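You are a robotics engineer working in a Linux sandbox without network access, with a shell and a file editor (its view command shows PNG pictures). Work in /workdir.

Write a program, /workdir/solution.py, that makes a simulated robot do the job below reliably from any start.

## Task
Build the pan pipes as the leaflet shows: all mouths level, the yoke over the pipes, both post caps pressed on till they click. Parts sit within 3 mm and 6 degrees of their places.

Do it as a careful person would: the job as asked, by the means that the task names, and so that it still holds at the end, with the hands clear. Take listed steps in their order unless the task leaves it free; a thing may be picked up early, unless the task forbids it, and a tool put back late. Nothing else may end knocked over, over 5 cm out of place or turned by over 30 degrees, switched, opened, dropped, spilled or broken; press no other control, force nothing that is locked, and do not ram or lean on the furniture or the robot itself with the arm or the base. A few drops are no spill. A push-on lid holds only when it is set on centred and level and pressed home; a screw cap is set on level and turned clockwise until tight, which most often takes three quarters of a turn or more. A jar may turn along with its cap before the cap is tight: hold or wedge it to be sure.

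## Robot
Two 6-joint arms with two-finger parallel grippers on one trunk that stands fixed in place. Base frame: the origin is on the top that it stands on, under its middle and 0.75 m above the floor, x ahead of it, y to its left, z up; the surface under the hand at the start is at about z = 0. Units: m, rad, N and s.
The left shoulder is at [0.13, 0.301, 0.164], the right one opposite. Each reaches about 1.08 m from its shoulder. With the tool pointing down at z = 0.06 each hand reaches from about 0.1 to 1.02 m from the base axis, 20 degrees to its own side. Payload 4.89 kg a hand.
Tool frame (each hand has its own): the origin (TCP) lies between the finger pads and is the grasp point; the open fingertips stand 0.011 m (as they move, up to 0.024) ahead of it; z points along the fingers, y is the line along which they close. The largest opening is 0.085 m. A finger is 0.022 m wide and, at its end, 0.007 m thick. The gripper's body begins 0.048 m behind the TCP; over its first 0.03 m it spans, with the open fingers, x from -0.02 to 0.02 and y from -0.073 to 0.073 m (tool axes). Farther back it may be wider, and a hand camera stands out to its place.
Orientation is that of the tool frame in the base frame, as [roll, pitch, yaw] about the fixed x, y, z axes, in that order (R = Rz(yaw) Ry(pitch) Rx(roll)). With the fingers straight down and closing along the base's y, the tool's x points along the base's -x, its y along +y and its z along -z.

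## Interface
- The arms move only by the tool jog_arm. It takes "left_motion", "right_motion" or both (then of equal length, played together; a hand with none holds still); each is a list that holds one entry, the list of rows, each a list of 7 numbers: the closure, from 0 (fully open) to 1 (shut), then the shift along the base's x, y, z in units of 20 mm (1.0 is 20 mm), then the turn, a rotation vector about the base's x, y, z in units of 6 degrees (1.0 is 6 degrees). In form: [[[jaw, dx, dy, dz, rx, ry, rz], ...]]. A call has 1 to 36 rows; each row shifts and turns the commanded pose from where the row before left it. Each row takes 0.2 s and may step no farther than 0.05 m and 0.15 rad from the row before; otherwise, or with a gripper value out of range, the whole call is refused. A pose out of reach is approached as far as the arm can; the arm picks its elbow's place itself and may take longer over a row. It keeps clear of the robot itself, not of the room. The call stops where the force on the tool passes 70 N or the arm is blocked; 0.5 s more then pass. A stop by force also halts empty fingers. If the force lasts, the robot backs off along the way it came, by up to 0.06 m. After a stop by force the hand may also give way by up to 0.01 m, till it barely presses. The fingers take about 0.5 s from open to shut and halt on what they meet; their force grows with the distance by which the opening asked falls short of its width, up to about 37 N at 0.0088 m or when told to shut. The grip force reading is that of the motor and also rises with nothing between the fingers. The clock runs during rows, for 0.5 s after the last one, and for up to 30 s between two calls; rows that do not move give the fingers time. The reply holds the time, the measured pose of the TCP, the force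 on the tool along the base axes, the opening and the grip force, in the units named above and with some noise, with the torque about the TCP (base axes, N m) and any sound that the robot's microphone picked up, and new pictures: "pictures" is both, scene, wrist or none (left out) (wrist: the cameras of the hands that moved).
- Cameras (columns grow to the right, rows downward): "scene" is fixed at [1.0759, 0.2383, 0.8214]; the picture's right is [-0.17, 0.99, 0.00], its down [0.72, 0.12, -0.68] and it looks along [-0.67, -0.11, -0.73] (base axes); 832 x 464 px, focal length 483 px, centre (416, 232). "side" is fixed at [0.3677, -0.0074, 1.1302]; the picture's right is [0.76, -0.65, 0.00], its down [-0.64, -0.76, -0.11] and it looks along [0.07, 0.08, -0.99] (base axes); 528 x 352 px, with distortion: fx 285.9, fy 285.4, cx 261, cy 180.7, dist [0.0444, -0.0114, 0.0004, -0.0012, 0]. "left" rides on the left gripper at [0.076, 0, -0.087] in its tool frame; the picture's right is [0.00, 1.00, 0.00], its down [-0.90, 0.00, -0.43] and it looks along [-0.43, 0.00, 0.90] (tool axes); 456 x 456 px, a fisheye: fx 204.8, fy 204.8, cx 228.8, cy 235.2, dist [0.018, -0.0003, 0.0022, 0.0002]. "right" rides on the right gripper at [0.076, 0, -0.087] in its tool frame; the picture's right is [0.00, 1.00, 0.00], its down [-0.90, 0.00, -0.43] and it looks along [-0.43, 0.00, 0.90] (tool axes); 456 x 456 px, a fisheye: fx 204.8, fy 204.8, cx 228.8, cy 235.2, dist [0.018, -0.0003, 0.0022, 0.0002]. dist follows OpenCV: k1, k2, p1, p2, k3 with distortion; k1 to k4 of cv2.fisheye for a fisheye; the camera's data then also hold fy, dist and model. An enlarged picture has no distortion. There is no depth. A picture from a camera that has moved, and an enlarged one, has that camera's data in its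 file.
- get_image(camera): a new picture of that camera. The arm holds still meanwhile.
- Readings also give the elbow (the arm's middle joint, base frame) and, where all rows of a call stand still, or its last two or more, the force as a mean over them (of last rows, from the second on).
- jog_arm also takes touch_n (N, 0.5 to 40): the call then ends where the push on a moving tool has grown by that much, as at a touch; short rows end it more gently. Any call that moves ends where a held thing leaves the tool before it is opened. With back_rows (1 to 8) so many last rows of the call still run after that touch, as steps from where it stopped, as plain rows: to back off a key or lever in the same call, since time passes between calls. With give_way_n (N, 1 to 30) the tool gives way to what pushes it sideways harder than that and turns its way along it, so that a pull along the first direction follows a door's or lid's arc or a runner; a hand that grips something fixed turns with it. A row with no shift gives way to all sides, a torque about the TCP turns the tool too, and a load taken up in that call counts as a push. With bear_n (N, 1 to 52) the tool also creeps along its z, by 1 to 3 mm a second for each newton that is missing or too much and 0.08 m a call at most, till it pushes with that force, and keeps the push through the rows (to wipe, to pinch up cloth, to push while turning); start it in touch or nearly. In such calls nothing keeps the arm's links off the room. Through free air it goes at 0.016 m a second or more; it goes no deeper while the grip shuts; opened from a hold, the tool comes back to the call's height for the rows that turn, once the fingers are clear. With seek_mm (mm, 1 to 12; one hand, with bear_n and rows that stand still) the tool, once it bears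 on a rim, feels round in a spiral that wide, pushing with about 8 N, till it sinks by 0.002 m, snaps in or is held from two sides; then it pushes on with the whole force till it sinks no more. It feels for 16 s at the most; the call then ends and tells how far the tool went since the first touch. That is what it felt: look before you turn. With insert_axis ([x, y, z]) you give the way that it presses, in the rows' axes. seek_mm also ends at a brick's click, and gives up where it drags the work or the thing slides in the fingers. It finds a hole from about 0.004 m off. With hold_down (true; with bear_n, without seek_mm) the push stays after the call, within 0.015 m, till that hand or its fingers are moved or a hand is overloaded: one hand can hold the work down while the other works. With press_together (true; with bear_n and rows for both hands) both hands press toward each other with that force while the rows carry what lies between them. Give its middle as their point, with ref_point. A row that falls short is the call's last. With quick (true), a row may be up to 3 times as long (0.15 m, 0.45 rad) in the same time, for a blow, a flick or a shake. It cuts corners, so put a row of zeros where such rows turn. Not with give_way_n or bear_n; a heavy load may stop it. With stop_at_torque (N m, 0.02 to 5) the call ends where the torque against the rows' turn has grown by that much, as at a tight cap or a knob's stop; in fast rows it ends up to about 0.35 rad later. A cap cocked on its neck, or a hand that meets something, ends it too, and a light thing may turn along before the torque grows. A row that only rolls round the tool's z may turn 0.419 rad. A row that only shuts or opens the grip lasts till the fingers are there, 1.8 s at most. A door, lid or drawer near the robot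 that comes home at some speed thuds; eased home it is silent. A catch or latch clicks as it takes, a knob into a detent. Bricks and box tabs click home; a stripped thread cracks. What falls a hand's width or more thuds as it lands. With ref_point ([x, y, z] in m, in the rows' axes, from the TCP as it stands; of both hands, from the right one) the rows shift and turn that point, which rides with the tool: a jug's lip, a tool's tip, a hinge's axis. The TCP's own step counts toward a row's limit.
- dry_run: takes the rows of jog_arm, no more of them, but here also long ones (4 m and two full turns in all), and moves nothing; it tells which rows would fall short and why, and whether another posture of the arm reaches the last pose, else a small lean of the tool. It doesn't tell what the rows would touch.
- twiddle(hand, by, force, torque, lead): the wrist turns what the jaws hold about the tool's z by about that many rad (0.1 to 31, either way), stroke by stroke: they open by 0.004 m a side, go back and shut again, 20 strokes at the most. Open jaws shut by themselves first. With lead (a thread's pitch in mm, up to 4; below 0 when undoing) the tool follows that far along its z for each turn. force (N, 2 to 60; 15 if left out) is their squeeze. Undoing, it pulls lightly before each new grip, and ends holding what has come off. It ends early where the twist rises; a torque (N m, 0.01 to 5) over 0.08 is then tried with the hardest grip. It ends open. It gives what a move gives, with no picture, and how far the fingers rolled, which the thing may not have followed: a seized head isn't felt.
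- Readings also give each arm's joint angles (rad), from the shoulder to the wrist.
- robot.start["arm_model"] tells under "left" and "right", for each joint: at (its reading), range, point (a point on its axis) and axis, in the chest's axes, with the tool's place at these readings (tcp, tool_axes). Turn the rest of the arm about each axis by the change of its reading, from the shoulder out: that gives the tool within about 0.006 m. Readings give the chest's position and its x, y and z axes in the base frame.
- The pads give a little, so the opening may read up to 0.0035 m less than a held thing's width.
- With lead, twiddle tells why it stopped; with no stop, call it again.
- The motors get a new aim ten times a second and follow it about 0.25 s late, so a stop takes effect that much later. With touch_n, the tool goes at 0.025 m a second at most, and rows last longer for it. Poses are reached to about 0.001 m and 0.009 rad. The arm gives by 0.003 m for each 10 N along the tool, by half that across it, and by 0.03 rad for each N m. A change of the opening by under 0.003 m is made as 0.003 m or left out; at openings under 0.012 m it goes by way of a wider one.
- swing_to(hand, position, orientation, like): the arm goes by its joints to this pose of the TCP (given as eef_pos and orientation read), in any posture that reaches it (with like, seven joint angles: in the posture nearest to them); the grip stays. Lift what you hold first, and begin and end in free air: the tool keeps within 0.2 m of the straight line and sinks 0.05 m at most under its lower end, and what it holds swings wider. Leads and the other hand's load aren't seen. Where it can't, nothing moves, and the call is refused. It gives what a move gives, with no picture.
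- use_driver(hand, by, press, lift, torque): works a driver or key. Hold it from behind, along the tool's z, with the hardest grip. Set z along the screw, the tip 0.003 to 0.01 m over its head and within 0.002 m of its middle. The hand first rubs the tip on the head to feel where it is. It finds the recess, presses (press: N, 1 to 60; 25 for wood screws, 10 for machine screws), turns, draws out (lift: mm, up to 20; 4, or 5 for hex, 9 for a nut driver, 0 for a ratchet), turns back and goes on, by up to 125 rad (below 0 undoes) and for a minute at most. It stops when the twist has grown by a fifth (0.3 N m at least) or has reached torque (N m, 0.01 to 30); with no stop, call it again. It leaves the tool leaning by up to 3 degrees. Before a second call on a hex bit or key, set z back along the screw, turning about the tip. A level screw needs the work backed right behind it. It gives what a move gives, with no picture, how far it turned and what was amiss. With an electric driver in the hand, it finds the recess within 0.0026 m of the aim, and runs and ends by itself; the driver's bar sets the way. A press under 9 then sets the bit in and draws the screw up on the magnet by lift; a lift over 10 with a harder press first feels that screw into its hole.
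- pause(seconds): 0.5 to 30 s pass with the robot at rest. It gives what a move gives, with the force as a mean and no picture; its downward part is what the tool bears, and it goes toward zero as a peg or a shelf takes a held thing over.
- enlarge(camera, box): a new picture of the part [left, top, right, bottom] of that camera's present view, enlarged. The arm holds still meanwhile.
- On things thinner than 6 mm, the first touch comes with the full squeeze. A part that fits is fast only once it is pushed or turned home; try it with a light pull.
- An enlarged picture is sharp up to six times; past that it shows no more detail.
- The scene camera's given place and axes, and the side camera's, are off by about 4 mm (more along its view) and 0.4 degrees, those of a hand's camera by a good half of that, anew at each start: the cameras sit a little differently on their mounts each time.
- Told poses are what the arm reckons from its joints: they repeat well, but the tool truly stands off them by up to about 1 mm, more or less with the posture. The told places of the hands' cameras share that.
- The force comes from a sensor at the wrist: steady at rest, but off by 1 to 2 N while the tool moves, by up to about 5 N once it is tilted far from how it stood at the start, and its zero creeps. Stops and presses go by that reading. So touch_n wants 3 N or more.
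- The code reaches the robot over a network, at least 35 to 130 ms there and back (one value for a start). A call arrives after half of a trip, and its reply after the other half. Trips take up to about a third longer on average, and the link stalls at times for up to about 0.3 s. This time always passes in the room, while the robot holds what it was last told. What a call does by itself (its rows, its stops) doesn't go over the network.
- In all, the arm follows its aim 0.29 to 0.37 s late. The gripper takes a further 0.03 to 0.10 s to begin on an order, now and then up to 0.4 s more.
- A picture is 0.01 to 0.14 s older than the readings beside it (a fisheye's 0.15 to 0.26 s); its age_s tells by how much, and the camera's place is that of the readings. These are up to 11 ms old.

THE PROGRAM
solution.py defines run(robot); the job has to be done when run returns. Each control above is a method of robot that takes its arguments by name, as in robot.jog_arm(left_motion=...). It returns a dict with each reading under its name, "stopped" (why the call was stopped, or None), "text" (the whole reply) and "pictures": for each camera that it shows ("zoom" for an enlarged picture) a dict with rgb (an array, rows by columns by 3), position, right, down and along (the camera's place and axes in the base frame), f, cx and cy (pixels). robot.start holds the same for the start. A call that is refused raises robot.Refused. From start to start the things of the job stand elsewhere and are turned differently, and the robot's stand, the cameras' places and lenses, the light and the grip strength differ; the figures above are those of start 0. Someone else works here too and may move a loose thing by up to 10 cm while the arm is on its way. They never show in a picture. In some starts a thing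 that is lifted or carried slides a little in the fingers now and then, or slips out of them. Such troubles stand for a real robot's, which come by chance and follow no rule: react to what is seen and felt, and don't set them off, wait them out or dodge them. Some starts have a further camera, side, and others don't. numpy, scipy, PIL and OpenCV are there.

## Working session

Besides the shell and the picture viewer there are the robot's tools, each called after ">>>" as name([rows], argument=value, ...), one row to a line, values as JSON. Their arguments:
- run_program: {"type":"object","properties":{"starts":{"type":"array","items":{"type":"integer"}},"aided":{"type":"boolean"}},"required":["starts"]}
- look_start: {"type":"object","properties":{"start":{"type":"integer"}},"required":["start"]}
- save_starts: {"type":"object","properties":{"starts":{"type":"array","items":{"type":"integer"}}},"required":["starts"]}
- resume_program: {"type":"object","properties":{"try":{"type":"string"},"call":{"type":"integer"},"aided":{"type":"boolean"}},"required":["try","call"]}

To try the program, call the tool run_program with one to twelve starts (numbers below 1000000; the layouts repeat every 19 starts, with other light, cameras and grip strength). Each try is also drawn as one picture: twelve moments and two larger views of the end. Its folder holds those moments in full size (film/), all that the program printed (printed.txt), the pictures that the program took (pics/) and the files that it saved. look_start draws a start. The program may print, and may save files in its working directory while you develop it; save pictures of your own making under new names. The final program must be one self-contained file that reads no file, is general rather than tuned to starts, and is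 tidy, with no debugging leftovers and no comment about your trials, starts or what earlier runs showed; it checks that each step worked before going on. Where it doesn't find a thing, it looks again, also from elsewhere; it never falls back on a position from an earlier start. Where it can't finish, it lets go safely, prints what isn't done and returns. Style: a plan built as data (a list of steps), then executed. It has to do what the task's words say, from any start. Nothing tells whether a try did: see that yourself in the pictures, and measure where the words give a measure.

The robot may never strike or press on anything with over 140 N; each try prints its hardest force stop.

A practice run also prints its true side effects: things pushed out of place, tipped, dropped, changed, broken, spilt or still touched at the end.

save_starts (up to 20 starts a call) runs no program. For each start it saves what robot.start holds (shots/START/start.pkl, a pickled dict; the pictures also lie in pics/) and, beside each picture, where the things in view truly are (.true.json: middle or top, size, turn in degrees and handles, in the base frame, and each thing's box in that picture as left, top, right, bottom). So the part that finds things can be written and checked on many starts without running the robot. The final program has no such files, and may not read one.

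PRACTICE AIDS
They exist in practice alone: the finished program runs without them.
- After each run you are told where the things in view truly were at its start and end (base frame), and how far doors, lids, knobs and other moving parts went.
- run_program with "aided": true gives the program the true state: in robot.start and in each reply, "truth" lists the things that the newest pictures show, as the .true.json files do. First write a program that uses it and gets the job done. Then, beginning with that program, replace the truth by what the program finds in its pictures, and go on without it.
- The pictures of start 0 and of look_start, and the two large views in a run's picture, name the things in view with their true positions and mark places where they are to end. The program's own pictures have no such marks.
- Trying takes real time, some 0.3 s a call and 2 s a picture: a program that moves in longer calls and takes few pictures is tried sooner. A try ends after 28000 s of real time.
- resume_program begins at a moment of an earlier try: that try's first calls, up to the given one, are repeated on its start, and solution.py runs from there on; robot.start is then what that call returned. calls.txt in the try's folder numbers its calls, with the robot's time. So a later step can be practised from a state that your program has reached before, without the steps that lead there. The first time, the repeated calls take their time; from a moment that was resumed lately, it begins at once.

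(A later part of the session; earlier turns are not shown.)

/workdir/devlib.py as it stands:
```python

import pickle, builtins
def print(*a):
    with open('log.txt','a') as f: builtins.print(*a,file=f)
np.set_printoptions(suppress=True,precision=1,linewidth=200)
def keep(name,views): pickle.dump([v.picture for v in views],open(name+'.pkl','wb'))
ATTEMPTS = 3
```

```bash
cd /workdir && cat src/e_parts.py
```

```text
# ---------------------------------------------------------------- the parts' shapes

TILTS = np.radians([0, 15, 22, 30, 38, 45])
SKIM = BOARD_TOP - 0.0015


def block(low, high, spacing=0.005):
    """Points that fill a box."""
    axes = [np.linspace(a, b, 2 + int(abs(b - a) / spacing)) for a, b in zip(low, high)]
    return np.stack(np.meshgrid(*axes), -1).reshape(-1, 3)


def column(radius, low, high, centre=(0, 0, 0)):
    return lathe([(radius, z) for z in np.linspace(low, high, 2 + int((high - low) / 0.005))], centre, 12)


def frame_body():
    steps = [block((x - PITCH / 2, -STEP_HALF, 0), (x + PITCH / 2, STEP_HALF, z)) for x, _, z in RIMS]
    posts = [column(POST_RADIUS, 0, PIN_TOP, (x, 0, 0)) for x in (-POST_X, POST_X)]
    return np.vstack([block((*-FRAME_HALF, 0), (*FRAME_HALF, FRAME_PLATE)), *steps, *posts])


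def over_steps(points, eye):
    """Which points of the frame no higher step hides from the eye (frame axes)."""
    rays = points[:, None] + np.linspace(0.002, 0.12, 60)[:, None] * unit(eye - points)[:, None]
    step = np.round(rays[..., 0] / PITCH).astype(int) + 4
    inside = (step >= 0) & (step < 9) & (abs(rays[..., 1]) < STEP_HALF + 0.001)
    return ~(inside & (rays[..., 2] < RIMS[np.clip(step, 0, 8), 2] + 0.001)).any(1)


def hole_outlines(view, pose, layer, middle, radius, depth):
    """What shows of a hole's bottom: the parts of its upper and lower edge that lie within the other."""
    eye, ends = pose.inverse()(view.camera.p), (middle, middle - UP * depth)
    edges = [loop(view, pose, layer, ring(radius, end), hole=True) for end in ends]
    return [edge.only(np.linalg.norm(at_height(eye, edge.points, other[2]) - other, axis=1) < radius - 0.0003)
            for edge, other in zip(edges, ends[::-1])]


def socket_outline(view, frame, index):
    rim = loop(view, frame, "light", ring(SOCKET_RADIUS, RIMS[index]), hole=True)
    return rim.only(over_steps(rim.points, frame.inverse()(view.camera.p)))


def pin_outline(view, frame, end, yoked):
    profile = [(PIN_RADIUS, SHOULDER + 0.001 + yoked * 0.004), (PIN_RADIUS, PIN_TOP - 0.0007), (PIN_RADIUS - 0.0007, PIN_TOP)]
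    return silhouette(view, frame, "gold", lathe(profile, (end * POST_X, 0, 0), 24), 0.0005)


def mouth_outline(view, pose, middle=(0, 0, 0)):
    return loop(view, pose, "light", ring(BORE_RADIUS, middle), hole=True)


class Part:
    """A part of the kit, with its place in the frame's axes and its pose while it is not fitted there.

    WIDTH is what the fingers close on, GAPE how far they open, BITE how far down they take it.
    The hand may tilt by MOST_TILT to fit the part, and down to LEAST_TILT to set it on the board.
    A part that has been handled may be in its place already, or have fallen over.
    """

    MOST_TILT, LEAST_TILT = 0.9, -1.0

    def __init__(self, name, height, place):
        self.name, self.height, self.foot, self.place = name, height, -UP * height, Pose(place)
        self.pose, self.handled, self.fitted = None, False, False

    @property
    def middle(self):
        return self.pose(self.foot / 2)

    @property
    def askew(self):
        return False

    def headings(self):
        return np.radians(np.arange(15, 350, 7.5))

    def approaches(self):
        """The ways to take the part, as (cost, heading, tilt)."""
        return [(0.5 * (tilt > 0) + tilt, heading, tilt) for heading in self.headings() for tilt in TILTS]

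    def grasps(self, floor, heading, tilt):
        """The tool poses that take the part from that side, the best first."""
        asides = (0.005, 0.007, 0.009) if tilt else (0, 0.003, -0.003, 0.006, -0.006)
        return [fingertips_at(self.pose.p - UP * self.BITE, floor, heading, tilt, aside)
                for aside in ([0.011] if floor == SKIM else asides)]

    def caught(self, views, home):
        """The pose at which the views show the part in its place or stuck above it; None if they don't."""
        fits = [fit_pose(home.nudged(np.array([0, 0, rise, 0, pitch, 0])),
                         lambda pose: [edge for view in views for edge in self.marks(view, pose)],
                         [0.002, 0.002, 0.003, 0, 0.02 * (len(self.PITCHES) > 1), 0], (0.002, 0.001, 0.0007))
                for rise in self.RISES for pitch in self.PITCHES]
        pose, share = max(fits, key=lambda fit: fit[1])
        print("  caught", self.name, (pose.p - home.p) * 1000, round(np.degrees(pose.lean), 1), round(share, 2))  # dev
        return pose if share > self.LEAST_SHARE else None


def can_stand(grip):
    """Whether the wrist can turn a part upright that has these axes in the tool's."""
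    return grip[2, 2] < -0.57 and abs(grip[1, 2]) < 0.15


class RoundPart(Part):
    """A part that may fall over. It is then taken at a slant, from which a turn of the wrist stands it up.

    SHARES tell how far from its top it may be taken then, SIDES from which sides.
    """

    @property
    def askew(self):
        return self.pose.lean > 0.06

    def toward_foot(self):
        return np.arctan2(-self.pose.R[1, 2], -self.pose.R[0, 2]) % (2 * np.pi)

    def approaches(self):
        if not self.askew:
            return super().approaches()
        ways = []
        for side, tilt in itertools.product(np.radians(self.SIDES), [*TILTS, np.radians(52)]):
            heading = (self.toward_foot() + side) % (2 * np.pi)
            grip = tool_axes(heading, tilt).T @ self.pose.R
            from_underneath = side == 0 and tilt > self.pose.lean
            if grip[2, 2] < 0.8 and not from_underneath:
                cost = 0.2 * max(tilt, np.arccos(-grip[2, 2])) if can_stand(grip) else 0.4 + tilt
                ways.append((cost + 0.3 * abs(np.sin(2 * side)), heading, tilt))
        return ways

    def grasps(self, floor, heading, tilt):
        if not self.askew:
            return super().grasps(floor, heading, tilt)
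        return [fingertips_at(self.pose(self.foot * share) - UP * depth, floor, heading, tilt, 0.014 * tilt)
                for share in self.SHARES for depth in (0.012, 0.006)]

    def contours(self, views, obstacles=None):
        """The part's contours in the views, as a function of its pose, without what the obstacles hide."""
        def outlines(pose):
            edges = [silhouette(view, pose, self.LAYER, self.shape) for view in views]
            return edges if obstacles is None else [
                edge.only(in_sight(edge.view.camera.p, pose(edge.points), obstacles)) for edge in edges]

        return outlines

    def spot(self, arm, reach):
        if not self.askew:
            return self.spot_standing(arm, reach)
        view = arm.zoom(self.pose([(0, 0, 0), self.foot]), 0.02)
        _, share = fit_pose(self.pose, self.contours([view]), [0.0005] * 3 + [0] * 3, (0.002, 0.001), snug=0.001)
        print("  lying", round(share, 2))  # dev
        return self.pose if share > 0.25 else None


class Pipe(RoundPart):
    WIDTH, GAPE, BITE, MOST_TILT = 2 * PIPE_RADIUS, 0.038, 0.036, 0.1
    LAYER, SHARES, SIDES = "gold", (0.45, 0.35, 0.55, 0.25, 0.65, 0.15, 0.75, 0.85), (0, 180)
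    DOUBT_IN_HAND = [0.003, 0.003, 0.003, 0.03, 0.03, 0]
    SINKS, SWINGS = (0, 0.006, 0.012, 0.018, -0.006), (0, 0.05, -0.05, 0.1, -0.1, 0.15, -0.15)
    RISES, PITCHES, LEAST_SHARE = np.arange(0, 0.022, 0.004), (0,), 0.75

    def __init__(self, index):
        super().__init__(f"{NOTES[index]} pipe", LENGTHS[index], (SOCKET_X[index], 0, MOUTH_LEVEL))
        self.body = column(PIPE_RADIUS, -self.height, 0)
        self.shape = lathe([(PIPE_RADIUS - 0.001, -self.height), (PIPE_RADIUS, 0.001 - self.height), (PIPE_RADIUS, 0)])

    def marks(self, view, pose):
        return [mouth_outline(view, pose)]

    def spot_standing(self, arm, reach):
        view = arm.zoom(self.pose.p, reach + 0.01)
        seen = spot_mouth(view, self.pose.p, reach)
        if seen is None or abs(seen[2] - self.pose.p[2]) > 0.004:
            return None
        return Pose(at_height(view.camera.p, seen, self.pose.p[2]))

    def band(self, views, obstacles, pose):
        """How plainly the views show the colour band that is near the mouth."""
        steps = []
        for view in views:
            axis = pose(-UP * (np.array([0.006, 0.018, 0.031])[:, None] + np.linspace(-0.002, 0.002, 5))[..., None])
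            across = np.cross(pose.R[:, 2], view.camera.p - pose.p)
            skin = axis + PIPE_RADIUS * unit(np.cross(across, pose.R[:, 2]))
            if in_sight(view.camera.p, skin[:, 2], obstacles).all():
                colours = np.array([view.sample(name, view.project(skin)).mean(1) for name in ("red", "gold")])
                steps.append(np.linalg.norm(np.diff(colours), axis=0).min())
        return np.median(steps or 0.02)

    def attitude(self, views, obstacles):
        """The fallen pipe's pose in these views, and the share of its contours that they bear out."""
        pose, share = fit_pose(self.pose, self.contours(views, obstacles), [0.01, 0.01, 0.01, 0.1, 0.1, 0],
                               (0.012, 0.008, 0.005, 0.003, 0.002, 0.001), snug=0.0007)
        ends = [posed(pose(self.foot / 2), leaning(np.arctan2(z[1], z[0]), np.arccos(z[2])), self.height)
                for z in (pose.R[:, 2], -pose.R[:, 2])]
        print("  attitude", pose(self.foot / 2) * 1000, np.degrees(pose.lean), round(share, 2), [round(float(self.band(views, obstacles, e)), 3) for e in ends])  # dev
        return max(ends, key=lambda end: self.band(views, obstacles, end)), share

    def look_in_hand(self, arm, pose):
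        top, bottom = arm.zoom(pose.p, 0.018), arm.zoom(pose([self.foot, self.foot + UP * 0.03]), 0.035)

        def outlines(pose):
            side = silhouette(bottom, pose, self.LAYER, self.shape)
            return [mouth_outline(top, pose), side.only(side.points[:, 2] < 0.04 - self.height)]

        return outlines


class Yoke(Part):
    WIDTH, GAPE, BITE = 2 * YOKE_HALF[1], 0.046, 0.018
    DOUBT_IN_HAND = [0.004, 0.001, 0.002, 0.001, 0.004, 0.01]
    SINKS, SWINGS = (0, 0.005), (0, 0.05, -0.05, 0.1, -0.1)
    RISES, PITCHES, LEAST_SHARE = (0, 0.004, 0.009, 0.017, 0.042), (0, 0.04, -0.04, 0.085, -0.085), 0.4

    def __init__(self):
        super().__init__("yoke", YOKE_THICK, (0, 0, SHOULDER + YOKE_THICK))
        self.body = block((*-YOKE_HALF, -YOKE_THICK), (*YOKE_HALF, 0))

    def headings(self):
        return (self.pose.yaw + np.array([0, np.pi])) % (2 * np.pi)

    def marks(self, view, pose):
        layer = "light red"
        holes = [(x, YOKE_HOLE) for x in SOCKET_X] + [(x, PIN_HOLE) for x in (-POST_X, POST_X)]
        return [silhouette(view, pose, layer, YOKE_CORNERS, 0.003)] + [
            edge for x, radius in holes for edge in hole_outlines(view, pose, layer, np.array([x, 0, 0]), radius, YOKE_THICK)]

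    def look(self, arm, pose, margin):
        """Outlines of the half that lies on the camera's side."""
        end = np.sign(pose.R[:, 0] @ arm.pose.R[:, 0])
        view = arm.zoom(pose([(end * 0.035, 0, 0), (end * YOKE_HALF[0], 0, 0)]), margin)
        return lambda pose: [edge.only(end * edge.points[:, 0] > 0.02) for edge in self.marks(view, pose)]

    def spot(self, arm, reach):
        outlines = self.look(arm, self.pose, 0.025)
        reaches = [r for r in (0.006, 0.004, 0.002, 0.001, 0.0007) if r < reach / 2]
        pose, share = fit_pose(self.pose, outlines, [0.005, 0.005, 0.003, 0, 0.01, 0.03], reaches)
        print("  yoke", pose.p * 1000, np.degrees(pose.yaw), np.degrees(pose.lean), round(share, 2))  # dev
        return pose if share > 0.4 else None

    def look_in_hand(self, arm, pose):
        return self.look(arm, pose, 0.025)


class Cap(RoundPart):
    WIDTH, GAPE, BITE, MOST_TILT, LEAST_TILT = 2 * CAP_RADIUS, 0.032, 0.0125, 0.1, np.radians(-15)
    LAYER, SHARES, SIDES = "brass", (0.47,), np.arange(0, 360, 15)
    DOUBT_IN_HAND = [0.0007, 0.0007, 0.002, 0, 0, 0]
    SINKS, SWINGS = (0,), (0,)
    RISES, PITCHES, LEAST_SHARE = (0, 0.004, 0.008), (0,), 0.55

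    def __init__(self, end):
        super().__init__("post cap", CAP_HEIGHT, (end * POST_X, 0, SHOULDER + YOKE_THICK + CAP_HEIGHT))
        self.body, self.clicked = column(CAP_RADIUS, -CAP_HEIGHT, 0), False
        self.shape = lathe([(CAP_RADIUS, -CAP_HEIGHT), (CAP_RADIUS, -0.0055), (0.0077, -0.0035), (0.0069, -0.0019),
                            (0.0057, -0.0008), (0.004, -0.0003), (0.001, 0)])

    def marks(self, view, pose):
        return [silhouette(view, pose, self.LAYER, self.shape)]

    def search(self, views, pose, reach):
        """The level shift of the pose, within reach, at which the cap's contour shows best, and how well."""
        shifts, scores = Grid(Pose(), (reach, reach), 0.0005).points.reshape(-1, 1, 3), []
        for edge in self.contours(views)(pose):
            view, pixels = edge.view, edge.view.project(pose(edge.points) + shifts)
            step = edge.normals * 0.0006 * view.focal / np.linalg.norm(pose.p - view.camera.p)
            falls = view.sample(self.LAYER, pixels - step) - view.sample(self.LAYER, pixels + step)
            scores.append(np.clip(falls / 0.1, 0, 1).mean(1))
        scores = np.mean(scores, 0)
        return pose.shifted(shifts[scores.argmax(), 0]), scores.max()

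    def spot_standing(self, arm, reach):
        view = arm.zoom(self.pose([(0, 0, 0), self.foot]), reach + 0.014)
        rough, score = self.search([view], self.pose, reach)
        pose, share = fit_pose(rough, self.contours([view]), [0.001, 0.001, 0, 0, 0, 0], (0.001, 0.0007), snug=0.0006)
        print("  cap", pose.p * 1000, round(score, 2), round(share, 2))  # dev
        return pose if share > 0.5 and score > 0.65 else None

    def attitude(self, views, obstacles):
        """The pose, standing or lying any way round, that fits these views best, and the share that they bear out."""
        fits = []
        for axes in [np.eye(3)] + [leaning(yaw, np.pi / 2) for yaw in np.radians(np.arange(0, 360, 15))]:
            rough, _ = self.search(views, posed(self.middle, axes, self.height), 0.006)
            doubt = [0.001, 0.001, 0.001, 0.1 * (rough.lean > 1), 0, 0]
            fits.append(fit_pose(rough, self.contours(views, obstacles), doubt, (0.001, 0.0007), snug=0.0003))
        pose, share = max(fits, key=lambda fit: fit[1])  # dev
        print("  attitude", pose(self.foot / 2) * 1000, np.degrees(pose.lean), np.array([s for _, s in fits]) * 100 // 1)  # dev
        return max(fits, key=lambda fit: fit[1])

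    def look_in_hand(self, arm, pose):
        view = arm.zoom(pose([(0, 0, 0), self.foot]), 0.018)

        def outlines(pose):
            edge = silhouette(view, pose, self.LAYER, self.shape, 0.0005)
            between_pads = abs((pose(edge.points) - pose.p) @ arm.pose.R[:, 1]) < 0.0065
            return [edge.only(between_pads & (edge.points[:, 2] < 0.001 - CAP_HEIGHT))]

        return outlines


def spot_mouth(view, guess, reach):
    """Where the view shows a pipe's mouth near the guess; None if it doesn't."""
    places = Grid(Pose(guess), (reach, reach), 0.001).points.reshape(-1, 3) + UP * guess[2]
    scores = mouth_score([view], places, 0.0045)
    for _ in range(4):
        if scores.max() > 0.12:
            place = places[scores.argmax()]
            pose, share = fit_pose(Pose(place), lambda pose: [mouth_outline(view, pose)], [0.006, 0.006, 0.006, 0, 0, 0])
            print("  spot", (at_height(view.camera.p, pose.p, guess[2]) - guess) * 1000, round((pose.p - guess)[2] * 1000, 1), round(scores.max(), 2), round(share, 2))  # dev
            if share > 0.7 and abs(pose.p[2] - guess[2]) < 0.012:
                return pose.p
            scores[np.linalg.norm(places - place, axis=1) < 0.004] = 0
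    return None


def fingertips_at(point, floor, heading, tilt, aside):
    """The tool pose that has the point so far aside of the fingertips' middle, away from the camera.

    The fingertips' lower corners stay above the floor.
    """
    axes, height = tool_axes(heading, tilt), max(point[2], floor + 0.002 + (0.011 - aside) * np.sin(tilt))
    return Pose([*point[:2], height] - axes @ (-aside, 0, FINGERTIP), axes)


def tool_for(grip, top, heading, yaw=None):
    """The tool pose that holds a part upright with its top there; grip is the part's pose in tool axes."""
    spin = heading - heading_of(grip.R.T)
    if yaw is not None:
        spin = yaw + np.pi * np.round((spin - yaw) / np.pi)
    return Pose.flat(top, spin) * grip.inverse()


def hand_boxes(gape):
    """Boxes (low, high) round the hand, in tool axes, for fingers that stand so far apart."""
    half = gape / 2
    fingers = [((-0.011, s * half, -0.016), (0.011, s * (half + 0.008), 0.023)) for s in (-1, 1)]
    links = [((-0.014, s * half, -0.048), (0.014, s * (half + 0.030), -0.014)) for s in (-1, 1)]
    rest = [((-0.02, -0.066, -0.085), (0.02, 0.066, -0.04)), ((-0.04, -0.04, -0.24), (0.04, 0.04, -0.07)),
            ((-0.054, -0.025, -0.118), (0.097, 0.025, -0.08))]
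    return [(np.minimum(a, b), np.maximum(a, b)) for a, b in fingers + links + rest]


@functools.cache
def hand_points(gape):
    return np.vstack([block(low, high, 0.02) for low, high in hand_boxes(gape)])


def clearance(tool, gape, obstacles):
    """How near the hand comes to the obstacles' points, up to 0.03 m."""
    points = tool.inverse()(obstacles)
    points = points[(abs(points - (0.02, 0, -0.11)) < (0.11, 0.1, 0.17)).all(1)]
    return min(np.linalg.norm(np.maximum(np.maximum(low - points, points - high), 0), axis=1).min(initial=0.03)
               for low, high in hand_boxes(gape))
```

```bash
cd /workdir && cat src/f_job.py
```

```text
# ---------------------------------------------------------------- the job

SAFE_HEIGHT = 0.26
TWIST = 0.06 * np.array([1, 2, 1, 0, -1, -2, -1, 0])
ENDS = (-1, 1)
SLIDE = 0.032
CLUTTER_HEIGHT, CLUTTER_GAP = 0.12, 0.03


class Job:
    """What is known of the room, and the steps that build the pan pipes."""

    def __init__(self, robot):
        self.robot, readings = robot, dict(robot.start)
        self.arms = [Arm(robot, side, readings) for side in ("left", "right")]
        self.arm, self.board, self.frame, self.held, self.grip = self.arms[0], None, None, None, None
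        self.pipes, self.yoke, self.caps = [Pipe(i) for i in range(len(NOTES))], Yoke(), {end: Cap(end) for end in ENDS}
        self.parts = [*self.pipes, self.yoke, *self.caps.values()]
        self.stands, self.surveys, self.disturbed = np.zeros((0, 3)), 0, False

    def home(self, part):
        return self.frame * part.place

    def outward(self, end):
        """The heading from the frame's middle toward that end."""
        return (self.frame.yaw + (end < 0) * np.pi) % (2 * np.pi)

    def obstacles(self, but=None):
        poses = {part: self.home(part) if part.fitted else part.pose for part in self.parts if part is not but}
        return np.vstack([self.stands, self.frame(frame_body())]
                         + [pose(part.body) for part, pose in poses.items() if pose is not None])

    def cruise(self):
        """The height at which the hand, and what it holds, passes over everything."""
        hang = 0 if self.held is None else np.linalg.norm(self.grip(self.held.foot))
        return max(SAFE_HEIGHT, MOUTH_LEVEL + 0.015 + hang)

    def overhang(self, tool, gape):
        """How far the hand reaches into the space round the board, where other things may stand."""
        points = tool(hand_points(gape))
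        beyond = (abs(self.board.inverse()(points)[:, :2]) - BOARD_HALF).max(1)
        return np.minimum(beyond - CLUTTER_GAP, CLUTTER_HEIGHT - points[:, 2]).max(initial=0)

    # -- getting to know the room

    def locate_board(self):
        views = [View(picture, Lens()) for picture in self.robot.start["pictures"].values()]
        self.board = find_board(views)
        for arm in self.arms:
            if self.board is None:
                arm.travel(Pose((0.42, 0.7 * arm.base[1], 0.37), tool_axes(np.pi)), 0.37)
                views.append(arm.look())
                self.board = find_board(views[-2:])
        if self.board is None:
            raise Trouble("the board with the kit is not to be seen")
        self.arm, idle = sorted(self.arms, key=lambda arm: np.linalg.norm(arm.base - self.board.p))
        idle.travel(Pose(idle.base + (0.2, 0.5 * np.sign(idle.base[1]), 0.33), tool_axes(np.pi)), 0.33)

    def survey(self, lanes=(0, 0.075)):
        """Pictures of the whole board from a zigzag of stations on two lanes, which are other ones each time."""
        shift, height = 0.05 * np.sin(2 * self.surveys), max(0.28, self.cruise())
        stations = [self.board((x + shift, 0, 0)) + (lanes[(k + self.surveys) % 2], 0, 0)
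                    for k, x in enumerate(np.linspace(-0.36, 0.36, 7))]
        if np.linalg.norm(stations[0] - self.arm.pose.p) > np.linalg.norm(stations[-1] - self.arm.pose.p):
            stations.reverse()
        self.surveys, views = self.surveys + 1, []
        for station in stations:
            self.arm.travel(self.arm.camera_over(station, height, np.pi), height)
            views.append(self.arm.look())
        keep(f"survey{self.surveys}", views)  # dev
        return views

    def place_frame(self, views):
        frame = find_frame(views, self.board, any(part.fitted for part in self.parts), self.frame and self.frame.yaw)
        if frame is None:
            raise Trouble("the frame is not to be seen")
        self.frame = frame

    def locate_kit(self):
        """Finds the frame and the parts that are not fitted yet."""
        views = self.survey()
        if not self.arm.lens.calibrated:
            balance(views, self.board)
            self.place_frame(views)
            mouth = find_pipes(views, self.board, self.frame, LENGTHS)[0]
            if mouth is None:
                raise Trouble("the longest pipe is not to be seen")
            self.calibrate(mouth, floor_at(self.board, mouth) + LENGTHS[0])
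            self.board = fit_board(views, self.board)
            print("board", self.board.p * 1000, np.degrees(self.board.yaw))  # dev
        self.place_frame(views)
        self.measure_frame()
        if self.held is None:
            self.place_parts(views)

    def lost(self, kind):
        return [part for part in self.parts if isinstance(part, kind) and not part.fitted and part.pose is None]

    def place_parts(self, views):
        """Finds the loose parts anew, but for the pipes that still stand where they were."""
        for part in self.parts:
            if part.handled and not part.fitted:
                self.look_again(part)
            elif not isinstance(part, Pipe):
                part.pose = None
        if self.lost(Yoke):
            self.place_yoke(views)
        if not all(pipe.handled for pipe in self.lost(Pipe)):
            self.place_standing_pipes(views)
        if self.lost(Pipe):
            self.place_fallen_pipes(views + self.survey((-0.125, 0.125)))
        for cap, top in zip(self.lost(Cap), find_caps(views, self.board, self.obstacles())):
            cap.pose = Pose(top)

    def place_yoke(self, views):
        yoke = self.yoke
        yoke.pose = find_yoke(views, self.board, self.frame)
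        if yoke.pose is not None and not yoke.handled:
            sleeper = block((-0.006, -0.022, -YOKE_REST), (0.006, 0.022, -YOKE_THICK))
            self.stands = np.vstack([self.stands] + [yoke.pose(sleeper + (x, 0, 0)) for x in (-0.095, 0.095)])

    def place_standing_pipes(self, views):
        holder = block((-HOLDER_HALF, -HOLDER_HALF, 0), (HOLDER_HALF, HOLDER_HALF, HOLDER_TOP))
        pipes = [pipe for pipe in self.pipes if not pipe.handled]
        for pipe, mouth in zip(pipes, find_pipes(views, self.board, self.frame, [pipe.height for pipe in pipes])):
            if pipe.pose is None and mouth is not None:
                pipe.pose = Pose([*mouth[:2], floor_at(self.board, mouth) + pipe.height])
                self.stands = np.vstack([self.stands, Pose.flat(mouth * [1, 1, 0], self.board.yaw)(holder)])

    def place_fallen_pipes(self, views):
        for pipe in self.lost(Pipe):
            known = self.obstacles()
            plate = (abs(self.frame.inverse()(known)) < (*FRAME_HALF + 0.001, FRAME_PLATE + 0.001)).all(1)
            pickle.dump(([v.picture for v in views], self.arm.lens.error, self.arm.lens.gain, self.board.p, self.board.R, known[~plate], pipe.name), open(f"fall{self.surveys}.pkl", "wb"))  # dev
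            pipe.pose = find_fallen_pipe(views, self.board, known[~plate], pipe.height)
            if pipe.pose is not None:
                self.examine(pipe)

    def calibrate(self, mouth, height):
        """Learns how the camera sits on the hand, by looking at one pipe's mouth from many sides."""
        arm, lens = self.arm, self.arm.lens
        mouth, sights = np.array([*mouth[:2], height]), []

        def solve():
            def misses(x):
                lens.error = x[:6]
                spread = [(view.project([*x[6:], height]) - pixel) / view.focal * np.linalg.norm(view.told.p - mouth)
                          for view, pixel in sights]
                return np.r_[np.concatenate(spread) / 0.0003, x[:3] / 0.004, x[3:6] / 0.005]

            fit = least_squares(misses, np.r_[lens.error, mouth[:2]], x_scale=0.001, loss="soft_l1", f_scale=2.0)
            mouth[:2] = fit.x[6:]
            return np.abs(misses(fit.x)[:-6]) * 0.0003

        for heading, rise, ahead, aside in ((180, 0.06, 0.04, 0), (180, 0.16, 0.07, 0.06), (90, 0.16, 0, -0.06),
                                            (90, 0.05, 0.08, 0), (180, 0.05, 0, -0.04), (270, 0.17, 0.08, -0.06),
                                            (270, 0.16, 0, 0.05), (270, 0.05, 0.08, 0.04), (270, 0.05, 0, 0)):
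            axes = tool_axes(np.radians(heading))
            goal = Pose(mouth + UP * rise - axes @ (ahead, aside, 0), axes)
            if arm.solve(goal) is None or arm.objection(*arm.arch(goal, height + 0.05)):
                continue
            arm.travel(goal, height + 0.05)
            view = arm.zoom(mouth, 0.03)
            seen = spot_mouth(view, mouth, 0.02)
            if seen is not None:
                sights.append((view, view.project(seen)))
                misses = solve()
        keep("calib", [v for v, _ in sights])  # dev
        if sights: print("calib", len(sights), lens.error * 1000, misses * 1000, mouth * 1000)  # dev
        if len(sights) < 6 or np.median(misses) > 0.0005:
            lens.error = np.zeros(6)
            raise Trouble("the camera could not be calibrated")
        lens.calibrated = True

    def frame_outlines(self, view, frame, sockets, ends):
        """The edges of these sockets and pins, or of the pipes' mouths where the sockets are filled."""
        return [pin_outline(view, frame, end, self.yoke.fitted) for end in ends if not self.caps[end].fitted] + [
            mouth_outline(view, frame, self.pipes[i].place.p) if self.pipes[i].fitted else socket_outline(view, frame, i)
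            for i in sockets]

    def measure_frame(self):
        arm, height, heading, views = self.arm, self.cruise(), self.outward(1), []
        marks = np.array([pipe.place.p if pipe.fitted else rim for pipe, rim in zip(self.pipes, RIMS)])
        for end, aside in ((-1, 0.04), (-1, -0.04), (1, -0.04), (1, 0.04)):
            arm.travel(arm.camera_over(self.frame((0.07 * end, aside, 0)), height, heading), height)
            points = [(end * POST_X, 0, PIN_TOP), *marks[[4 + end * i for i in (1, 2, 3, 4)]]]
            views.append((end, arm.zoom(self.frame(points), 0.016)))

        def outlines(sockets):
            return lambda frame: [edge for end, view in views for edge in self.frame_outlines(
                view, frame, [i for i in sockets if end * (i - 4) > 0], [end])]

        keep(f"frame{self.surveys}", [v for _, v in views])  # dev
        filled = [i for i, pipe in enumerate(self.pipes) if pipe.fitted]
        frame, _ = fit_pose(self.frame, outlines(filled), [0.01, 0.01, 0, 0, 0, 0.05], (0.007, 0.005, 0.003, 0.002, 0.001))
        frame, share = fit_pose(frame, outlines(range(9)), [0.002, 0.002, 0, 0, 0, 0.01], (0.001, 0.0007), snug=0.0006)
        print("frame", frame.p * 1000, np.degrees(frame.yaw), round(share, 2))  # dev
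        if share < 0.5:
            raise Trouble("the frame could not be measured")
        self.frame = frame

    def sight_frame(self, sockets, ends):
        """Corrects the frame's place by how these sockets and pins show from where the hand is."""
        view = self.arm.zoom(self.frame([*RIMS[sockets], *[(end * POST_X, 0, PIN_TOP) for end in ends]]), 0.016)
        frame, share = fit_pose(self.frame, lambda f: self.frame_outlines(view, f, sockets, ends),
                                [0.002, 0.002, 0, 0, 0, 0], (0.0012, 0.0009, 0.0007))
        print("  frame", (frame.p - self.frame.p) * 1000, round(share, 2))  # dev
        if share < 0.35:
            raise Trouble("the frame is not where it was")
        self.frame = frame

    # -- taking and carrying

    def grasps(self, part, approaches, floor):
        """The tool poses round the part that stay above the floor and touch nothing else, each with its cost."""
        obstacles = self.obstacles(part)
        if floor == 0:
            rims = [rectangle(BOARD_HALF - inset, BOARD_TOP, 0.003) for inset in np.arange(0, 0.05, 0.003)]
            obstacles = np.vstack([obstacles, self.board(np.vstack([rectangle(BOARD_HALF, 0.004, 0.003), *rims]))])
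        if part.askew:
            obstacles = np.vstack([obstacles, part.pose(part.body)])
        obstacles = obstacles[np.linalg.norm((obstacles - part.middle)[:, :2], axis=1) < 0.3]
        for cost, heading, tilt in approaches:
            for rank, tool in enumerate(part.grasps(floor, heading, tilt)):
                room = clearance(tool, part.GAPE, obstacles)
                if room > 0.0005:
                    yield cost + 0.05 * rank + 0.001 / room + 20 * self.overhang(tool, part.GAPE), heading, tilt, tool
                if room > 0.007:
                    break

    def attainable(self, tool, obstacles, height):
        """Whether the arm gets to the pose by way of the height, its wrist clear of the obstacles."""
        angles = self.arm.solve(tool)
        return (angles is not None and obstacles.query(self.arm.links(angles))[0].min() > WRIST_RADIUS
                and not self.arm.objection(*self.arm.arch(tool, height)))

    def spot(self, part, reach):
        """Corrects the part's pose by a close look; returns how far it was off."""
        before, part.pose = part.pose, part.spot(self.arm, reach)
        if part.pose is None:
            raise Trouble(f"the {part.name} is not where it was")
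        return np.linalg.norm(part.pose.p - before.p)

    def examine(self, part):
        """Finds how a part that may have fallen lies, by looking from the sides where least hides it."""
        arm, obstacles, views = self.arm, cKDTree(self.obstacles(part)), []
        line = part.pose(np.linspace((0, 0, 0), part.foot, 9))
        stations = [arm.camera_over(part.middle + offset, SAFE_HEIGHT, np.pi)
                    for offset in [*ring(0.1, n=8)[[0, 4, 2, 6, 1, 5, 3, 7]], 0]]
        for goal in sorted(stations, key=lambda goal: -in_sight(goal(CAMERA_PLACE), line + UP * 0.004, obstacles).sum()):
            near_board = (abs(self.board.inverse()(goal.p)[:2]) < BOARD_HALF + 0.13).all()
            if len(views) < 4 and near_board and self.attainable(goal, obstacles, SAFE_HEIGHT):
                arm.travel(goal, SAFE_HEIGHT)
                views.append(arm.zoom(line, 0.03))
        keep(f"exam{arm.readings['time']:.0f}", views)  # dev
        pose, share = part.attitude(views, obstacles) if views else (None, 0)
        if share < 0.4:
            part.pose = None
            raise Trouble(f"the {part.name} can't be made out")
        part.pose = pose
        if not part.askew:
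            part.pose = Pose(pose.p)

    def straddle(self, part, wanted, floor):
        """Brings the open fingers round the part, as upright and as near the wanted heading as may be.

        Returns False, without a move, where the arm can't get there.
        """
        arm, obstacles = self.arm, cKDTree(self.obstacles(part))
        options = self.grasps(part, part.approaches(), floor)
        for _, heading, tilt, goal in sorted(options, key=lambda o: o[0] + 0.1 * abs(wrap(o[1] - wanted))):
            if self.attainable(goal, obstacles, SAFE_HEIGHT):
                break
        else:
            return False
        print(" grasp", part.name, round(np.degrees(heading)), round(np.degrees(tilt)), round(_, 2), floor * 1000)  # dev
< truncated lines 277-301 >
...))
        self.spot(part, 0.02)

    def pick(self, part, wanted):
        arm = self.arm
        if part.pose is None:
            raise Trouble(f"the {part.name} is not to be seen")
        if self.disturbed and isinstance(part, Cap):
            self.examine(part)
        if part.askew:
            wanted = part.toward_foot()
        if not self.straddle(part, wanted, floor_at(self.board, part.middle)):
            self.slide_clear(part)
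            if not self.straddle(part, wanted, 0.0):
                raise Trouble(f"the {part.name} is out of reach")
        arm.set_opening(0)
        part.handled = True
        print(" width", arm.width, arm.read("grip_force"), arm.read("contact_force"))  # dev
        if not -0.003 < arm.width - part.WIDTH < 0.003 + 0.003 * part.askew:
            raise Trouble(f"the {part.name} is not in the fingers")
        arm.holding, self.held, self.grip = True, part, arm.pose.inverse() * part.pose

    def take(self, part, wanted):
        """Gets the part into the hand from above; one that can't be taken so is first put in the open."""
        for _ in range(5):
            if self.held is None:
                self.pick(part, wanted)
            if np.pi - self.grip.lean < part.MOST_TILT and not part.askew:
                return
            self.set_down()
        raise Trouble(f"the {part.name} could not be stood up")

    def carried(self):
        return self.arm.pose * self.grip

    def measure_held(self):
        """Finds how the part sits in the fingers; it may have sunk or swung there."""
        arm, part, expected = self.arm, self.held, self.carried()
        outlines, best = part.look_in_hand(arm, expected), (0.0, None)
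        for sink, swing in itertools.product(part.SINKS, part.SWINGS):
            start = arm.pose * Pose(R=turn([0, swing, 0])) * self.grip
            fitted, share = fit_pose(start.shifted(-UP * sink), outlines, part.DOUBT_IN_HAND, (0.005, 0.003, 0.002, 0.001, 0.0007))
            best = max(best, (share, fitted), key=lambda result: result[0])
            if share > 0.72:
                break
        share, fitted = best
        fitted = fitted or expected  # dev
        change = expected.inverse() * fitted  # dev
        self.count = getattr(self, "count", 0) + 1  # dev
        pickle.dump(({id(o.view): o.view.picture for o in outlines(fitted)}, fitted.p, fitted.R, arm.lens.error, arm.lens.gain, part.name), open(f"held{self.count}.pkl", "wb"))  # dev
        print(" held", self.count, change.p * 1000, turn_of(change.R) * 1000, (change(part.foot) - part.foot) * 1000, round(share, 2), arm.width, sink, swing)  # dev
        if share < 0.45:
            raise Trouble(f"the {part.name} can't be made out in the fingers")
        self.grip = arm.pose.inverse() * fitted

    def release(self, pose, opening, rise):
        self.held.pose, self.held = pose, None
        self.arm.set_opening(opening)
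        self.arm.move(self.arm.aim.shifted(UP * rise))

    def confirm(self, part):
        """Looks whether the part sits in its place; else it counts as loose and lost from sight."""
        part.pose = self.home(part)
        part.fitted = part.spot(self.arm, 0.006) is not None
        part.pose = None
        return part.fitted

    def release_home(self, opening, rise):
        part = self.held
        self.release(self.home(part), opening, rise)
        if not self.confirm(part):
            raise Trouble(f"the {part.name} does not sit in its place")

    def look_again(self, part):
        """Looks from two sides whether a part that has left the hand is in its place, or stuck above it."""
        arm, home, views = self.arm, self.home(part), []
        top = home(part.body[part.body[:, 2] > -0.001])
        for aside in (-0.05, 0.05):
            arm.travel(arm.camera_over(home((0, aside, 0)), 0.3, self.outward(1)), 0.3)
            views.append(arm.zoom(np.vstack([top, top + UP * 0.02]), 0.012))
        keep(f"again{arm.readings['time']:.0f}", views)  # dev
        part.pose = part.caught(views, home)
        part.fitted = part.pose is not None and np.linalg.norm(part.pose(part.body) - home(part.body), axis=1).max() < 0.003

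    def line_up(self, top, heading, yaw=None):
        """Brings the carried part's top to the place, making up for the arm's own small miss."""
        arm = self.arm
        arm.move(tool_for(self.grip, top, heading, yaw))
        for _ in range(2):
            miss = (top + self.held.foot - self.carried()(self.held.foot)) * [1, 1, 0]
            print(" miss", miss * 1000)  # dev
            if np.linalg.norm(miss) < 0.0006:
                break
            arm.move(arm.aim.shifted(miss))

    def lower(self, height):
        """Lets the carried part down till its top is about at the height, stirring it where it catches."""
        arm = self.arm
        line = arm.aim
        for radius in (0, 0.001, 0.0015, 0.002):
            if radius:
                start = Pose([*line.p[:2], arm.aim.p[2]], line.R)
                reply = arm.follow([start.shifted(d) for d in np.tile(ring(radius, n=6), (2, 1))] + [start],
                                   bear_n=3, insert_axis=[0, 0, -1])
                print(" stir", self.carried().p * 1000, reply["stopped"], arm.read("contact_force"))  # dev
            if self.carried().p[2] > height + 0.0015:
                reply = arm.follow(arm.path([arm.aim.shifted(UP * (height - 0.001 - self.carried().p[2]))], 0.003), touch_n=3)
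                print(" lower", self.carried().p * 1000, str(reply["stopped"])[:20], arm.read("contact_force"), arm.read("wrist_torque") * 100)  # dev
            if self.carried().p[2] < height + 0.0045:
                return True
        return False

    def twist_in(self, height):
        """Bears on the carried pipe and twists it to and fro while it sinks; True if its mouth gets to the height."""
        arm, axes, before = self.arm, self.arm.aim.R, np.inf
        while height + 0.0015 < self.carried().p[2] < before - 0.004:
            before = self.carried().p[2]
            reply = arm.follow([Pose(arm.aim.p, turn(UP * a) @ axes) for a in np.tile(TWIST, 3)], bear_n=4, insert_axis=[0, 0, -1])
            print(" after", self.carried()(self.held.foot) * 1000, round((self.carried().p[2] - height) * 1000, 1), reply["stopped"], arm.read("contact_force"))  # dev
        return self.carried().p[2] < height + 0.0025

    def free_place(self, points, standing):
        """The tool pose that stands or lays the carried part on the nearest place where it can be taken well again.

        Returns it with the pose that the part will have, or None.
        """
        arm, part, obstacles = self.arm, self.held, cKDTree(points)
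        tilt = max(tilt_of(leaning(0, 0 if standing else np.pi / 2) @ self.grip.R.T), part.LEAST_TILT)
        places = Grid(self.board, BOARD_HALF - 0.03, 0.02).points.reshape(-1, 3)
        places = places[np.linalg.norm(places - arm.base, axis=1) > 0.29]
        cramp = np.maximum(0.05 - cKDTree(points[:, :2]).query(places[:, :2])[0], 0)
        headings = np.r_[heading_of(arm.pose.R), np.radians(np.arange(30, 350, 30))]
        costs = (np.linalg.norm(places - arm.pose.p, axis=1) + 20 * cramp)[:, None] + 0.1 * abs(headings - headings[0])

        def roomy(tool):
            return (tool(hand_points(part.GAPE))[:, 2].min() > BOARD_TOP and self.overhang(tool, part.GAPE) < 0.008
                    and clearance(tool, part.GAPE, points) > 0.01)

        for i, k in zip(*np.unravel_index(np.argsort(costs, None), costs.shape)):
            axes = tool_axes(headings[k], tilt)
            body = (Pose(R=axes) * self.grip)(part.body)
            goal = Pose(places[i] - [*body.mean(0)[:2], body[:, 2].min() - BOARD_TOP], axes)
            rest = goal * self.grip
            if (obstacles.query(rest(part.body))[0].min() < 0.015 or not roomy(goal)
                    or not all(floor_at(self.board, end) for end in (rest.p, rest(part.foot)))):
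                continue
            part.pose = Pose.flat([*rest(part.foot)[:2], BOARD_TOP + part.height], rest.yaw) if standing else rest
            again = part.grasps(BOARD_TOP, *((headings[k], 0) if standing else (part.toward_foot(), np.pi / 4)))[0]
            if roomy(again) and all(self.attainable(tool, obstacles, self.cruise()) for tool in (again, goal)):
                return goal, part.pose
        return None

    def set_down(self):
        """Puts the carried part on the board, carrying it as low as may be."""
        arm, part, points = self.arm, self.held, self.obstacles(self.held)
        found = (can_stand(self.grip.R) and self.free_place(points, True)) or (
            isinstance(part, RoundPart) and self.free_place(points, False))
        if not found:
            raise Trouble(f"there is no free place for the {part.name}")
        obstacles, (goal, rest) = cKDTree(points), found

        def roomy(tool):
            angles = arm.solve(tool)
            return (angles is not None and obstacles.query(arm.links(angles))[0].min() > WRIST_RADIUS
                    and clearance(tool, part.WIDTH, points) > 0.008 and self.overhang(tool, part.WIDTH) < 0.015
                    and obstacles.query((tool * self.grip)(part.body))[0].min() > 0.008)

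        for height in (*np.arange(goal.p[2] + 0.03, self.cruise(), 0.03), self.cruise()):
            way = arm.arch(goal, height)
            if all(map(roomy, arm.route(*way[:2], 0.015, 0.1, sweep=True))) and not arm.objection(*way):
                break
        print(" set down", rest.p * 1000, np.degrees([rest.lean, heading_of(goal.R), tilt_of(goal.R)]), height)  # dev
        arm.travel(goal.shifted(UP * 0.02), height)
        arm.follow(arm.path([goal.shifted(-UP * 0.005)], 0.002), touch_n=4)
        print(" down", (arm.pose.p - goal.p) * 1000, arm.read("contact_force"))  # dev
        self.release(rest, part.GAPE, 0.04)
        if part.askew and isinstance(part, Pipe):
            self.examine(part)

    # -- building

    def fit_pipe(self, index):
        arm, pipe, heading = self.arm, self.pipes[index], self.outward(1)
        if pipe.fitted:
            return
        self.take(pipe, heading)
        height = self.cruise()
        arm.travel(tool_for(self.grip, self.home(pipe).p + UP * (pipe.height + 0.015), heading), height)
        self.measure_held()
        for _ in range(3):
            home = self.home(pipe).p
            arm.move(tool_for(self.grip, [*home[:2], self.carried().p[2]], heading),
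                     tool_for(self.grip, home + UP * (SOCKET_DEPTH + 0.02), heading), step=0.02, touch_n=8)
            self.measure_held()
            self.sight_frame(list(range(index + 1, 9))[:3], [1] * (index > 5))
            self.line_up(self.home(pipe).p + UP * (SOCKET_DEPTH + 0.002), heading)
            if self.twist_in(MOUTH_LEVEL):
                return self.release_home(0.03, 0.055)
        raise Trouble(f"the {pipe.name} did not go in")

    def fit_yoke(self):
        arm, yoke = self.arm, self.yoke
        if yoke.fitted:
            return
        self.take(yoke, self.outward(1))
        end = min(ENDS, key=lambda end: abs(self.outward(end) - heading_of(arm.pose.R)))
        heading, over_pipes = self.outward(end), np.array([0, 0, MOUTH_LEVEL + YOKE_THICK + 0.003])
        arm.move(arm.aim.shifted(UP * 0.04))
        self.measure_held()
        beside = np.array([0, 0.035 * np.sign(self.frame.inverse()(arm.pose.p)[1]), 0.012])
        arm.travel(tool_for(self.grip, self.frame(over_pipes + beside), heading, self.frame.yaw), SAFE_HEIGHT)
        self.sight_frame([], [end])
        arm.move(tool_for(self.grip, self.frame(over_pipes + UP * 0.012), heading, self.frame.yaw))
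        self.measure_held()
        self.line_up(self.frame(over_pipes), heading, self.frame.yaw)
        if not self.lower(yoke.place.p[2]):
            raise Trouble("the yoke did not go over the pipes")
        self.release_home(yoke.GAPE, 0.07)

    def fit_cap(self, end):
        arm, cap, heading = self.arm, self.caps[end], self.outward(end)
        if cap.fitted:
            return
        self.take(cap, heading)
        over_pin, clicks = PIN_TOP + CAP_HEIGHT + 0.002, arm.clicks
        for height in (SAFE_HEIGHT, 0, 0):
            arm.travel(tool_for(self.grip, [*self.home(cap).p[:2], over_pin + 0.02], heading), height)
            self.measure_held()
            self.sight_frame([], [end])
            self.line_up([*self.home(cap).p[:2], over_pin], heading)
            if self.lower(cap.place.p[2]):
                arm.follow([arm.aim] * 8, bear_n=8, insert_axis=[0, 0, -1])
                print(" seated", (self.carried().p - self.home(cap).p) * 1000, arm.read("contact_force"))  # dev
                cap.clicked = arm.clicks > clicks
                return self.release_home(cap.GAPE, 0.03)
            # The cap stands on the pin's top, which tells how high it sits in the fingers.
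            self.grip = arm.pose.inverse() * self.carried().shifted(UP * (PIN_TOP - self.carried()(cap.foot)[2]))
            arm.move(arm.aim.shifted(UP * 0.01))
        raise Trouble("the cap did not go onto its post")

    def press_cap(self, end):
        """Presses on the cap with the shut fingertips, ever harder, till it clicks or has sunk by the click's way."""
        arm, cap = self.arm, self.caps[end]
        self.fit_cap(end)
        if cap.clicked:
            return
        above = Pose(self.home(cap).p + UP * (FINGERTIP + 0.03), tool_axes(self.outward(end)))
        arm.jaw, clicks, heights = 1.0, arm.clicks, []
        arm.travel(above, SAFE_HEIGHT)
        arm.move(above.shifted(-UP * 0.022))
        for force in (10, 25, 38, 52, 10):
            arm.follow([arm.aim] * 8, bear_n=force)
            heights.append(arm.pose.p[2])
            print(" press", force, (arm.pose.p - UP * FINGERTIP - self.home(cap).p) * 1000, arm.read("contact_force"))  # dev
            if arm.clicks > clicks:
                break
        cap.clicked = arm.clicks > clicks or heights[0] - heights[-1] > 0.0009
        arm.move(above)
        arm.set_opening(cap.GAPE)
        if not (self.confirm(cap) and cap.clicked):
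            raise Trouble("the cap did not click")

    def withdraw(self):
        """Lifts the empty hand well clear of the work."""
        arm = self.arm
        arm.move(Pose([*arm.aim.p[:2], max(arm.aim.p[2], SAFE_HEIGHT + 0.06)], arm.aim.R))
        arm.set_opening(OPENING)

    # -- when a step fails

    def recover(self):
        """Backs out upward and looks the whole board over again."""
        arm, self.disturbed = self.arm, True
        if not arm.holding:
            self.held = None
            arm.set_opening(max(arm.width, 0.03))
        arm.move(Pose([*arm.aim.p[:2], max(arm.aim.p[2], self.cruise())], arm.aim.R))
        if self.held is None:
            arm.jaw = 0.0
        if self.arm.lens.calibrated:
            self.locate_kit()

    def let_go(self):
        if self.arm.holding:
            self.set_down()
        self.withdraw()
```

```bash
cd /workdir && cat src/g_run.py; cat dev/t7.py dev/t2.py dev/devlib.py; cat rec.sh summ.sh
```

```text
# ---------------------------------------------------------------- the plan

ATTEMPTS = 5

PLAN = [
    ("find the board", Job.locate_board),
    ("find the frame and the parts", Job.locate_kit),
    *[(f"set in the {note} pipe", Job.fit_pipe, index) for index, note in enumerate(NOTES)],
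    ("lay the yoke over the pipes", Job.fit_yoke),
    ("put on the first cap", Job.fit_cap, -1),
    ("press the first cap till it clicks", Job.press_cap, -1),
    ("put on the second cap", Job.fit_cap, 1),
    ("press the second cap till it clicks", Job.press_cap, 1),
    ("lift the hand clear", Job.withdraw),
]


def perform(job, name, action, *arguments):
    """Carries out one step, looking round anew after each failure; tells whether it worked."""
    for attempt in range(ATTEMPTS):
        try:
            if attempt:
                job.recover()
            action(job, *arguments)
            return True
        except (Trouble, job.robot.Refused) as trouble:
            print(f"Trying to {name}: {trouble}.")
    return False


def run(robot):
    job = Job(robot)
    for number, step in enumerate(PLAN):
        if not perform(job, *step):
            try:
                job.let_go()
            except (Trouble, robot.Refused) as trouble:
                print(f"Letting go: {trouble}.")
            print("Not done:", "; ".join(name for name, *_ in PLAN[number:]))
            return
    print("The pan pipes are built.")
ATTEMPTS = 4
CHANCE = dict(pipe=.8, cap=1, yoke=0)
def run(robot):
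    import traceback
    job=Job(robot); rng=np.random.default_rng(int(robot.start['pictures']['left']['rgb'].sum()))
    pending={p:int(rng.integers(2,20)) for p in job.parts if rng.random()<CHANCE[p.name.split()[-1]]}
    plain=Arm.follow
    def follow(self,poses,**o):
        part=job.held
        if self.holding and part in pending and not o:
            pending[part]-=len(poses)
            if pending[part]<0:
                n=min(30,len(poses)+pending.pop(part)); poses=(poses+[poses[-1]]*3)[:n+2]; rows=self.rows(poses)
                for r in rows[n:]: r[0]=.4 if part is job.yoke else .7
                self.readings.update(robot.jog_arm(left_motion=[rows])); self.aim=poses[-1]; self.holding=False
                print('DROP',part.name,poses[n].p*1000)
                robot.pause(seconds=2); seen=[]
                for cam in ('scene','left'):
                    tr=robot.get_image(camera=cam).get('truth',[]); seen+=[t for t in (tr if isinstance(tr,list) else tr.get('things',[])) if t['name'].endswith(part.name)]
                for t in seen[:2 if 'cap' in part.name else 1]: print('DROP truth',np.array(t['centre'])*1000,t['tilt'])
                raise Trouble('dropped on purpose')
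        return plain(self,poses,**o)
    Arm.follow=follow
    try:
        for n,step in enumerate(PLAN):
            print("STEP",n,step[0],job.arms[0].readings['time'])
            if not perform(job,*step):
                print("GAVE UP"); job.let_go()
                for p in job.pipes:
                    if p.handled and not p.fitted: p.fitted=True
        print("DONE", job.arms[0].readings['time'])
    except Exception:
        print(traceback.format_exc())
RESUME = None
def run(robot):
    import traceback
    job=Job.__new__(Job); first=0
    class P(pickle.Pickler):
        def persistent_id(s,o):
            if o is robot: return 'robot'
            if isinstance(o,type) and o.__name__ in globals() and globals()[o.__name__] is o and o.__module__==Job.__module__: return o.__name__
        def reducer_override(s,o):
            if type(o).__module__==Job.__module__ and not isinstance(o,type): return (object.__new__,(type(o),),o.__dict__)
            return NotImplemented
    class U(pickle.Unpickler):
        def persistent_load(s,k): return robot if k=='robot' else globals()[k]
    if RESUME:
        first=RESUME[1]; job.__dict__.update(U(open(f'/workdir/runs/{RESUME[0]}/state{first}.pkl','rb')).load())
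    else: job.__init__(robot)
    try:
        for n,step in list(enumerate(PLAN))[first:]:
            try:
                P(open(f'state{n}.pkl','wb')).dump(dict(job.__dict__))
            except Exception as e: print('nostate',repr(e))
            print("STEP",n,step[0],job.arms[0].readings['time'])
            if not perform(job,*step):
                print("GAVE UP"); job.let_go(); return
        print("DONE", job.arms[0].readings['time'])
    except Exception:
        print(traceback.format_exc())
#!/bin/bash
# rec.sh runs/NNN_* : the recovery story
for d in "$@"; do echo "== $d"; python3 - "$d" <<'PY'
import sys,re
L=open(sys.argv[1]+'/log.txt').read().split('\n'); step=''; on=False; last=''
for l in L:
    if l.startswith('STEP'): step=l.split()[1]; on=False
    if l.startswith(('DROP','   SLIP','Trying')): on=True
    if 'on purpose' in l: continue
    if on and l.startswith(('DROP','   SLIP','Trying','GAVE','fallen','  caught','  attitude',' grasp',' set down',' down','  lying',' width','Letting')) or any(k in l for k in ('DONE','Trace','Error','  File','thud')):
        l=re.sub(r'(\.\d\d)\d+',r'\1',re.sub(r'\s+',' ',l)); l=re.sub(r'Trying to [^:]*','!!',l)
        if l.startswith(' width'): l=' '.join(l.split()[:2])
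        if l.startswith(' attitude') and len(l)>100:
            s=[int(float(x)) for x in l[l.rindex('[')+1:-1].split()]; l=l[:l.rindex('[')]+f'up {s[0]} side {max(s[1:])}'
        print(step,l.strip()[:150])
PY
done
#!/bin/bash
# summ.sh runs/NNN_* : troubles and outliers
for d in "$@"; do echo "== $d"; python3 - "$d" <<'PY'
import sys,re
L=open(sys.argv[1]+'/log.txt').read().split('\n')
step=''
for l in L:
    if l.startswith('STEP'): step=l.split()[1]
    show=any(k in l for k in ('Trying','GAVE','DONE','Trace','Error','SLIP','thud','set down','stir','Letting'))
    nums=[float(x) for x in re.findall(r'-?\d+\.?\d*(?:e-?\d+)?',l)]
    if l.startswith(' held'):
        v=nums[1:]
        if max(map(abs,v[6:9]))>2.5 or v[9]<0.72: show=True
    if l.startswith('  frame') and (max(map(abs,nums[:2]))>1 or nums[3]<0.55): show=True
    if l.startswith(' grasp') and nums[1]>0: show=True; l=l[:60]
    if l.startswith(' after') and nums[3]>2.5: show=True
    if l.startswith('frame') and nums[-1]<0.7: show=True
    if show: print(step,l[:170])
PY
donecat: dev/devlib.py: No such file or directory
```

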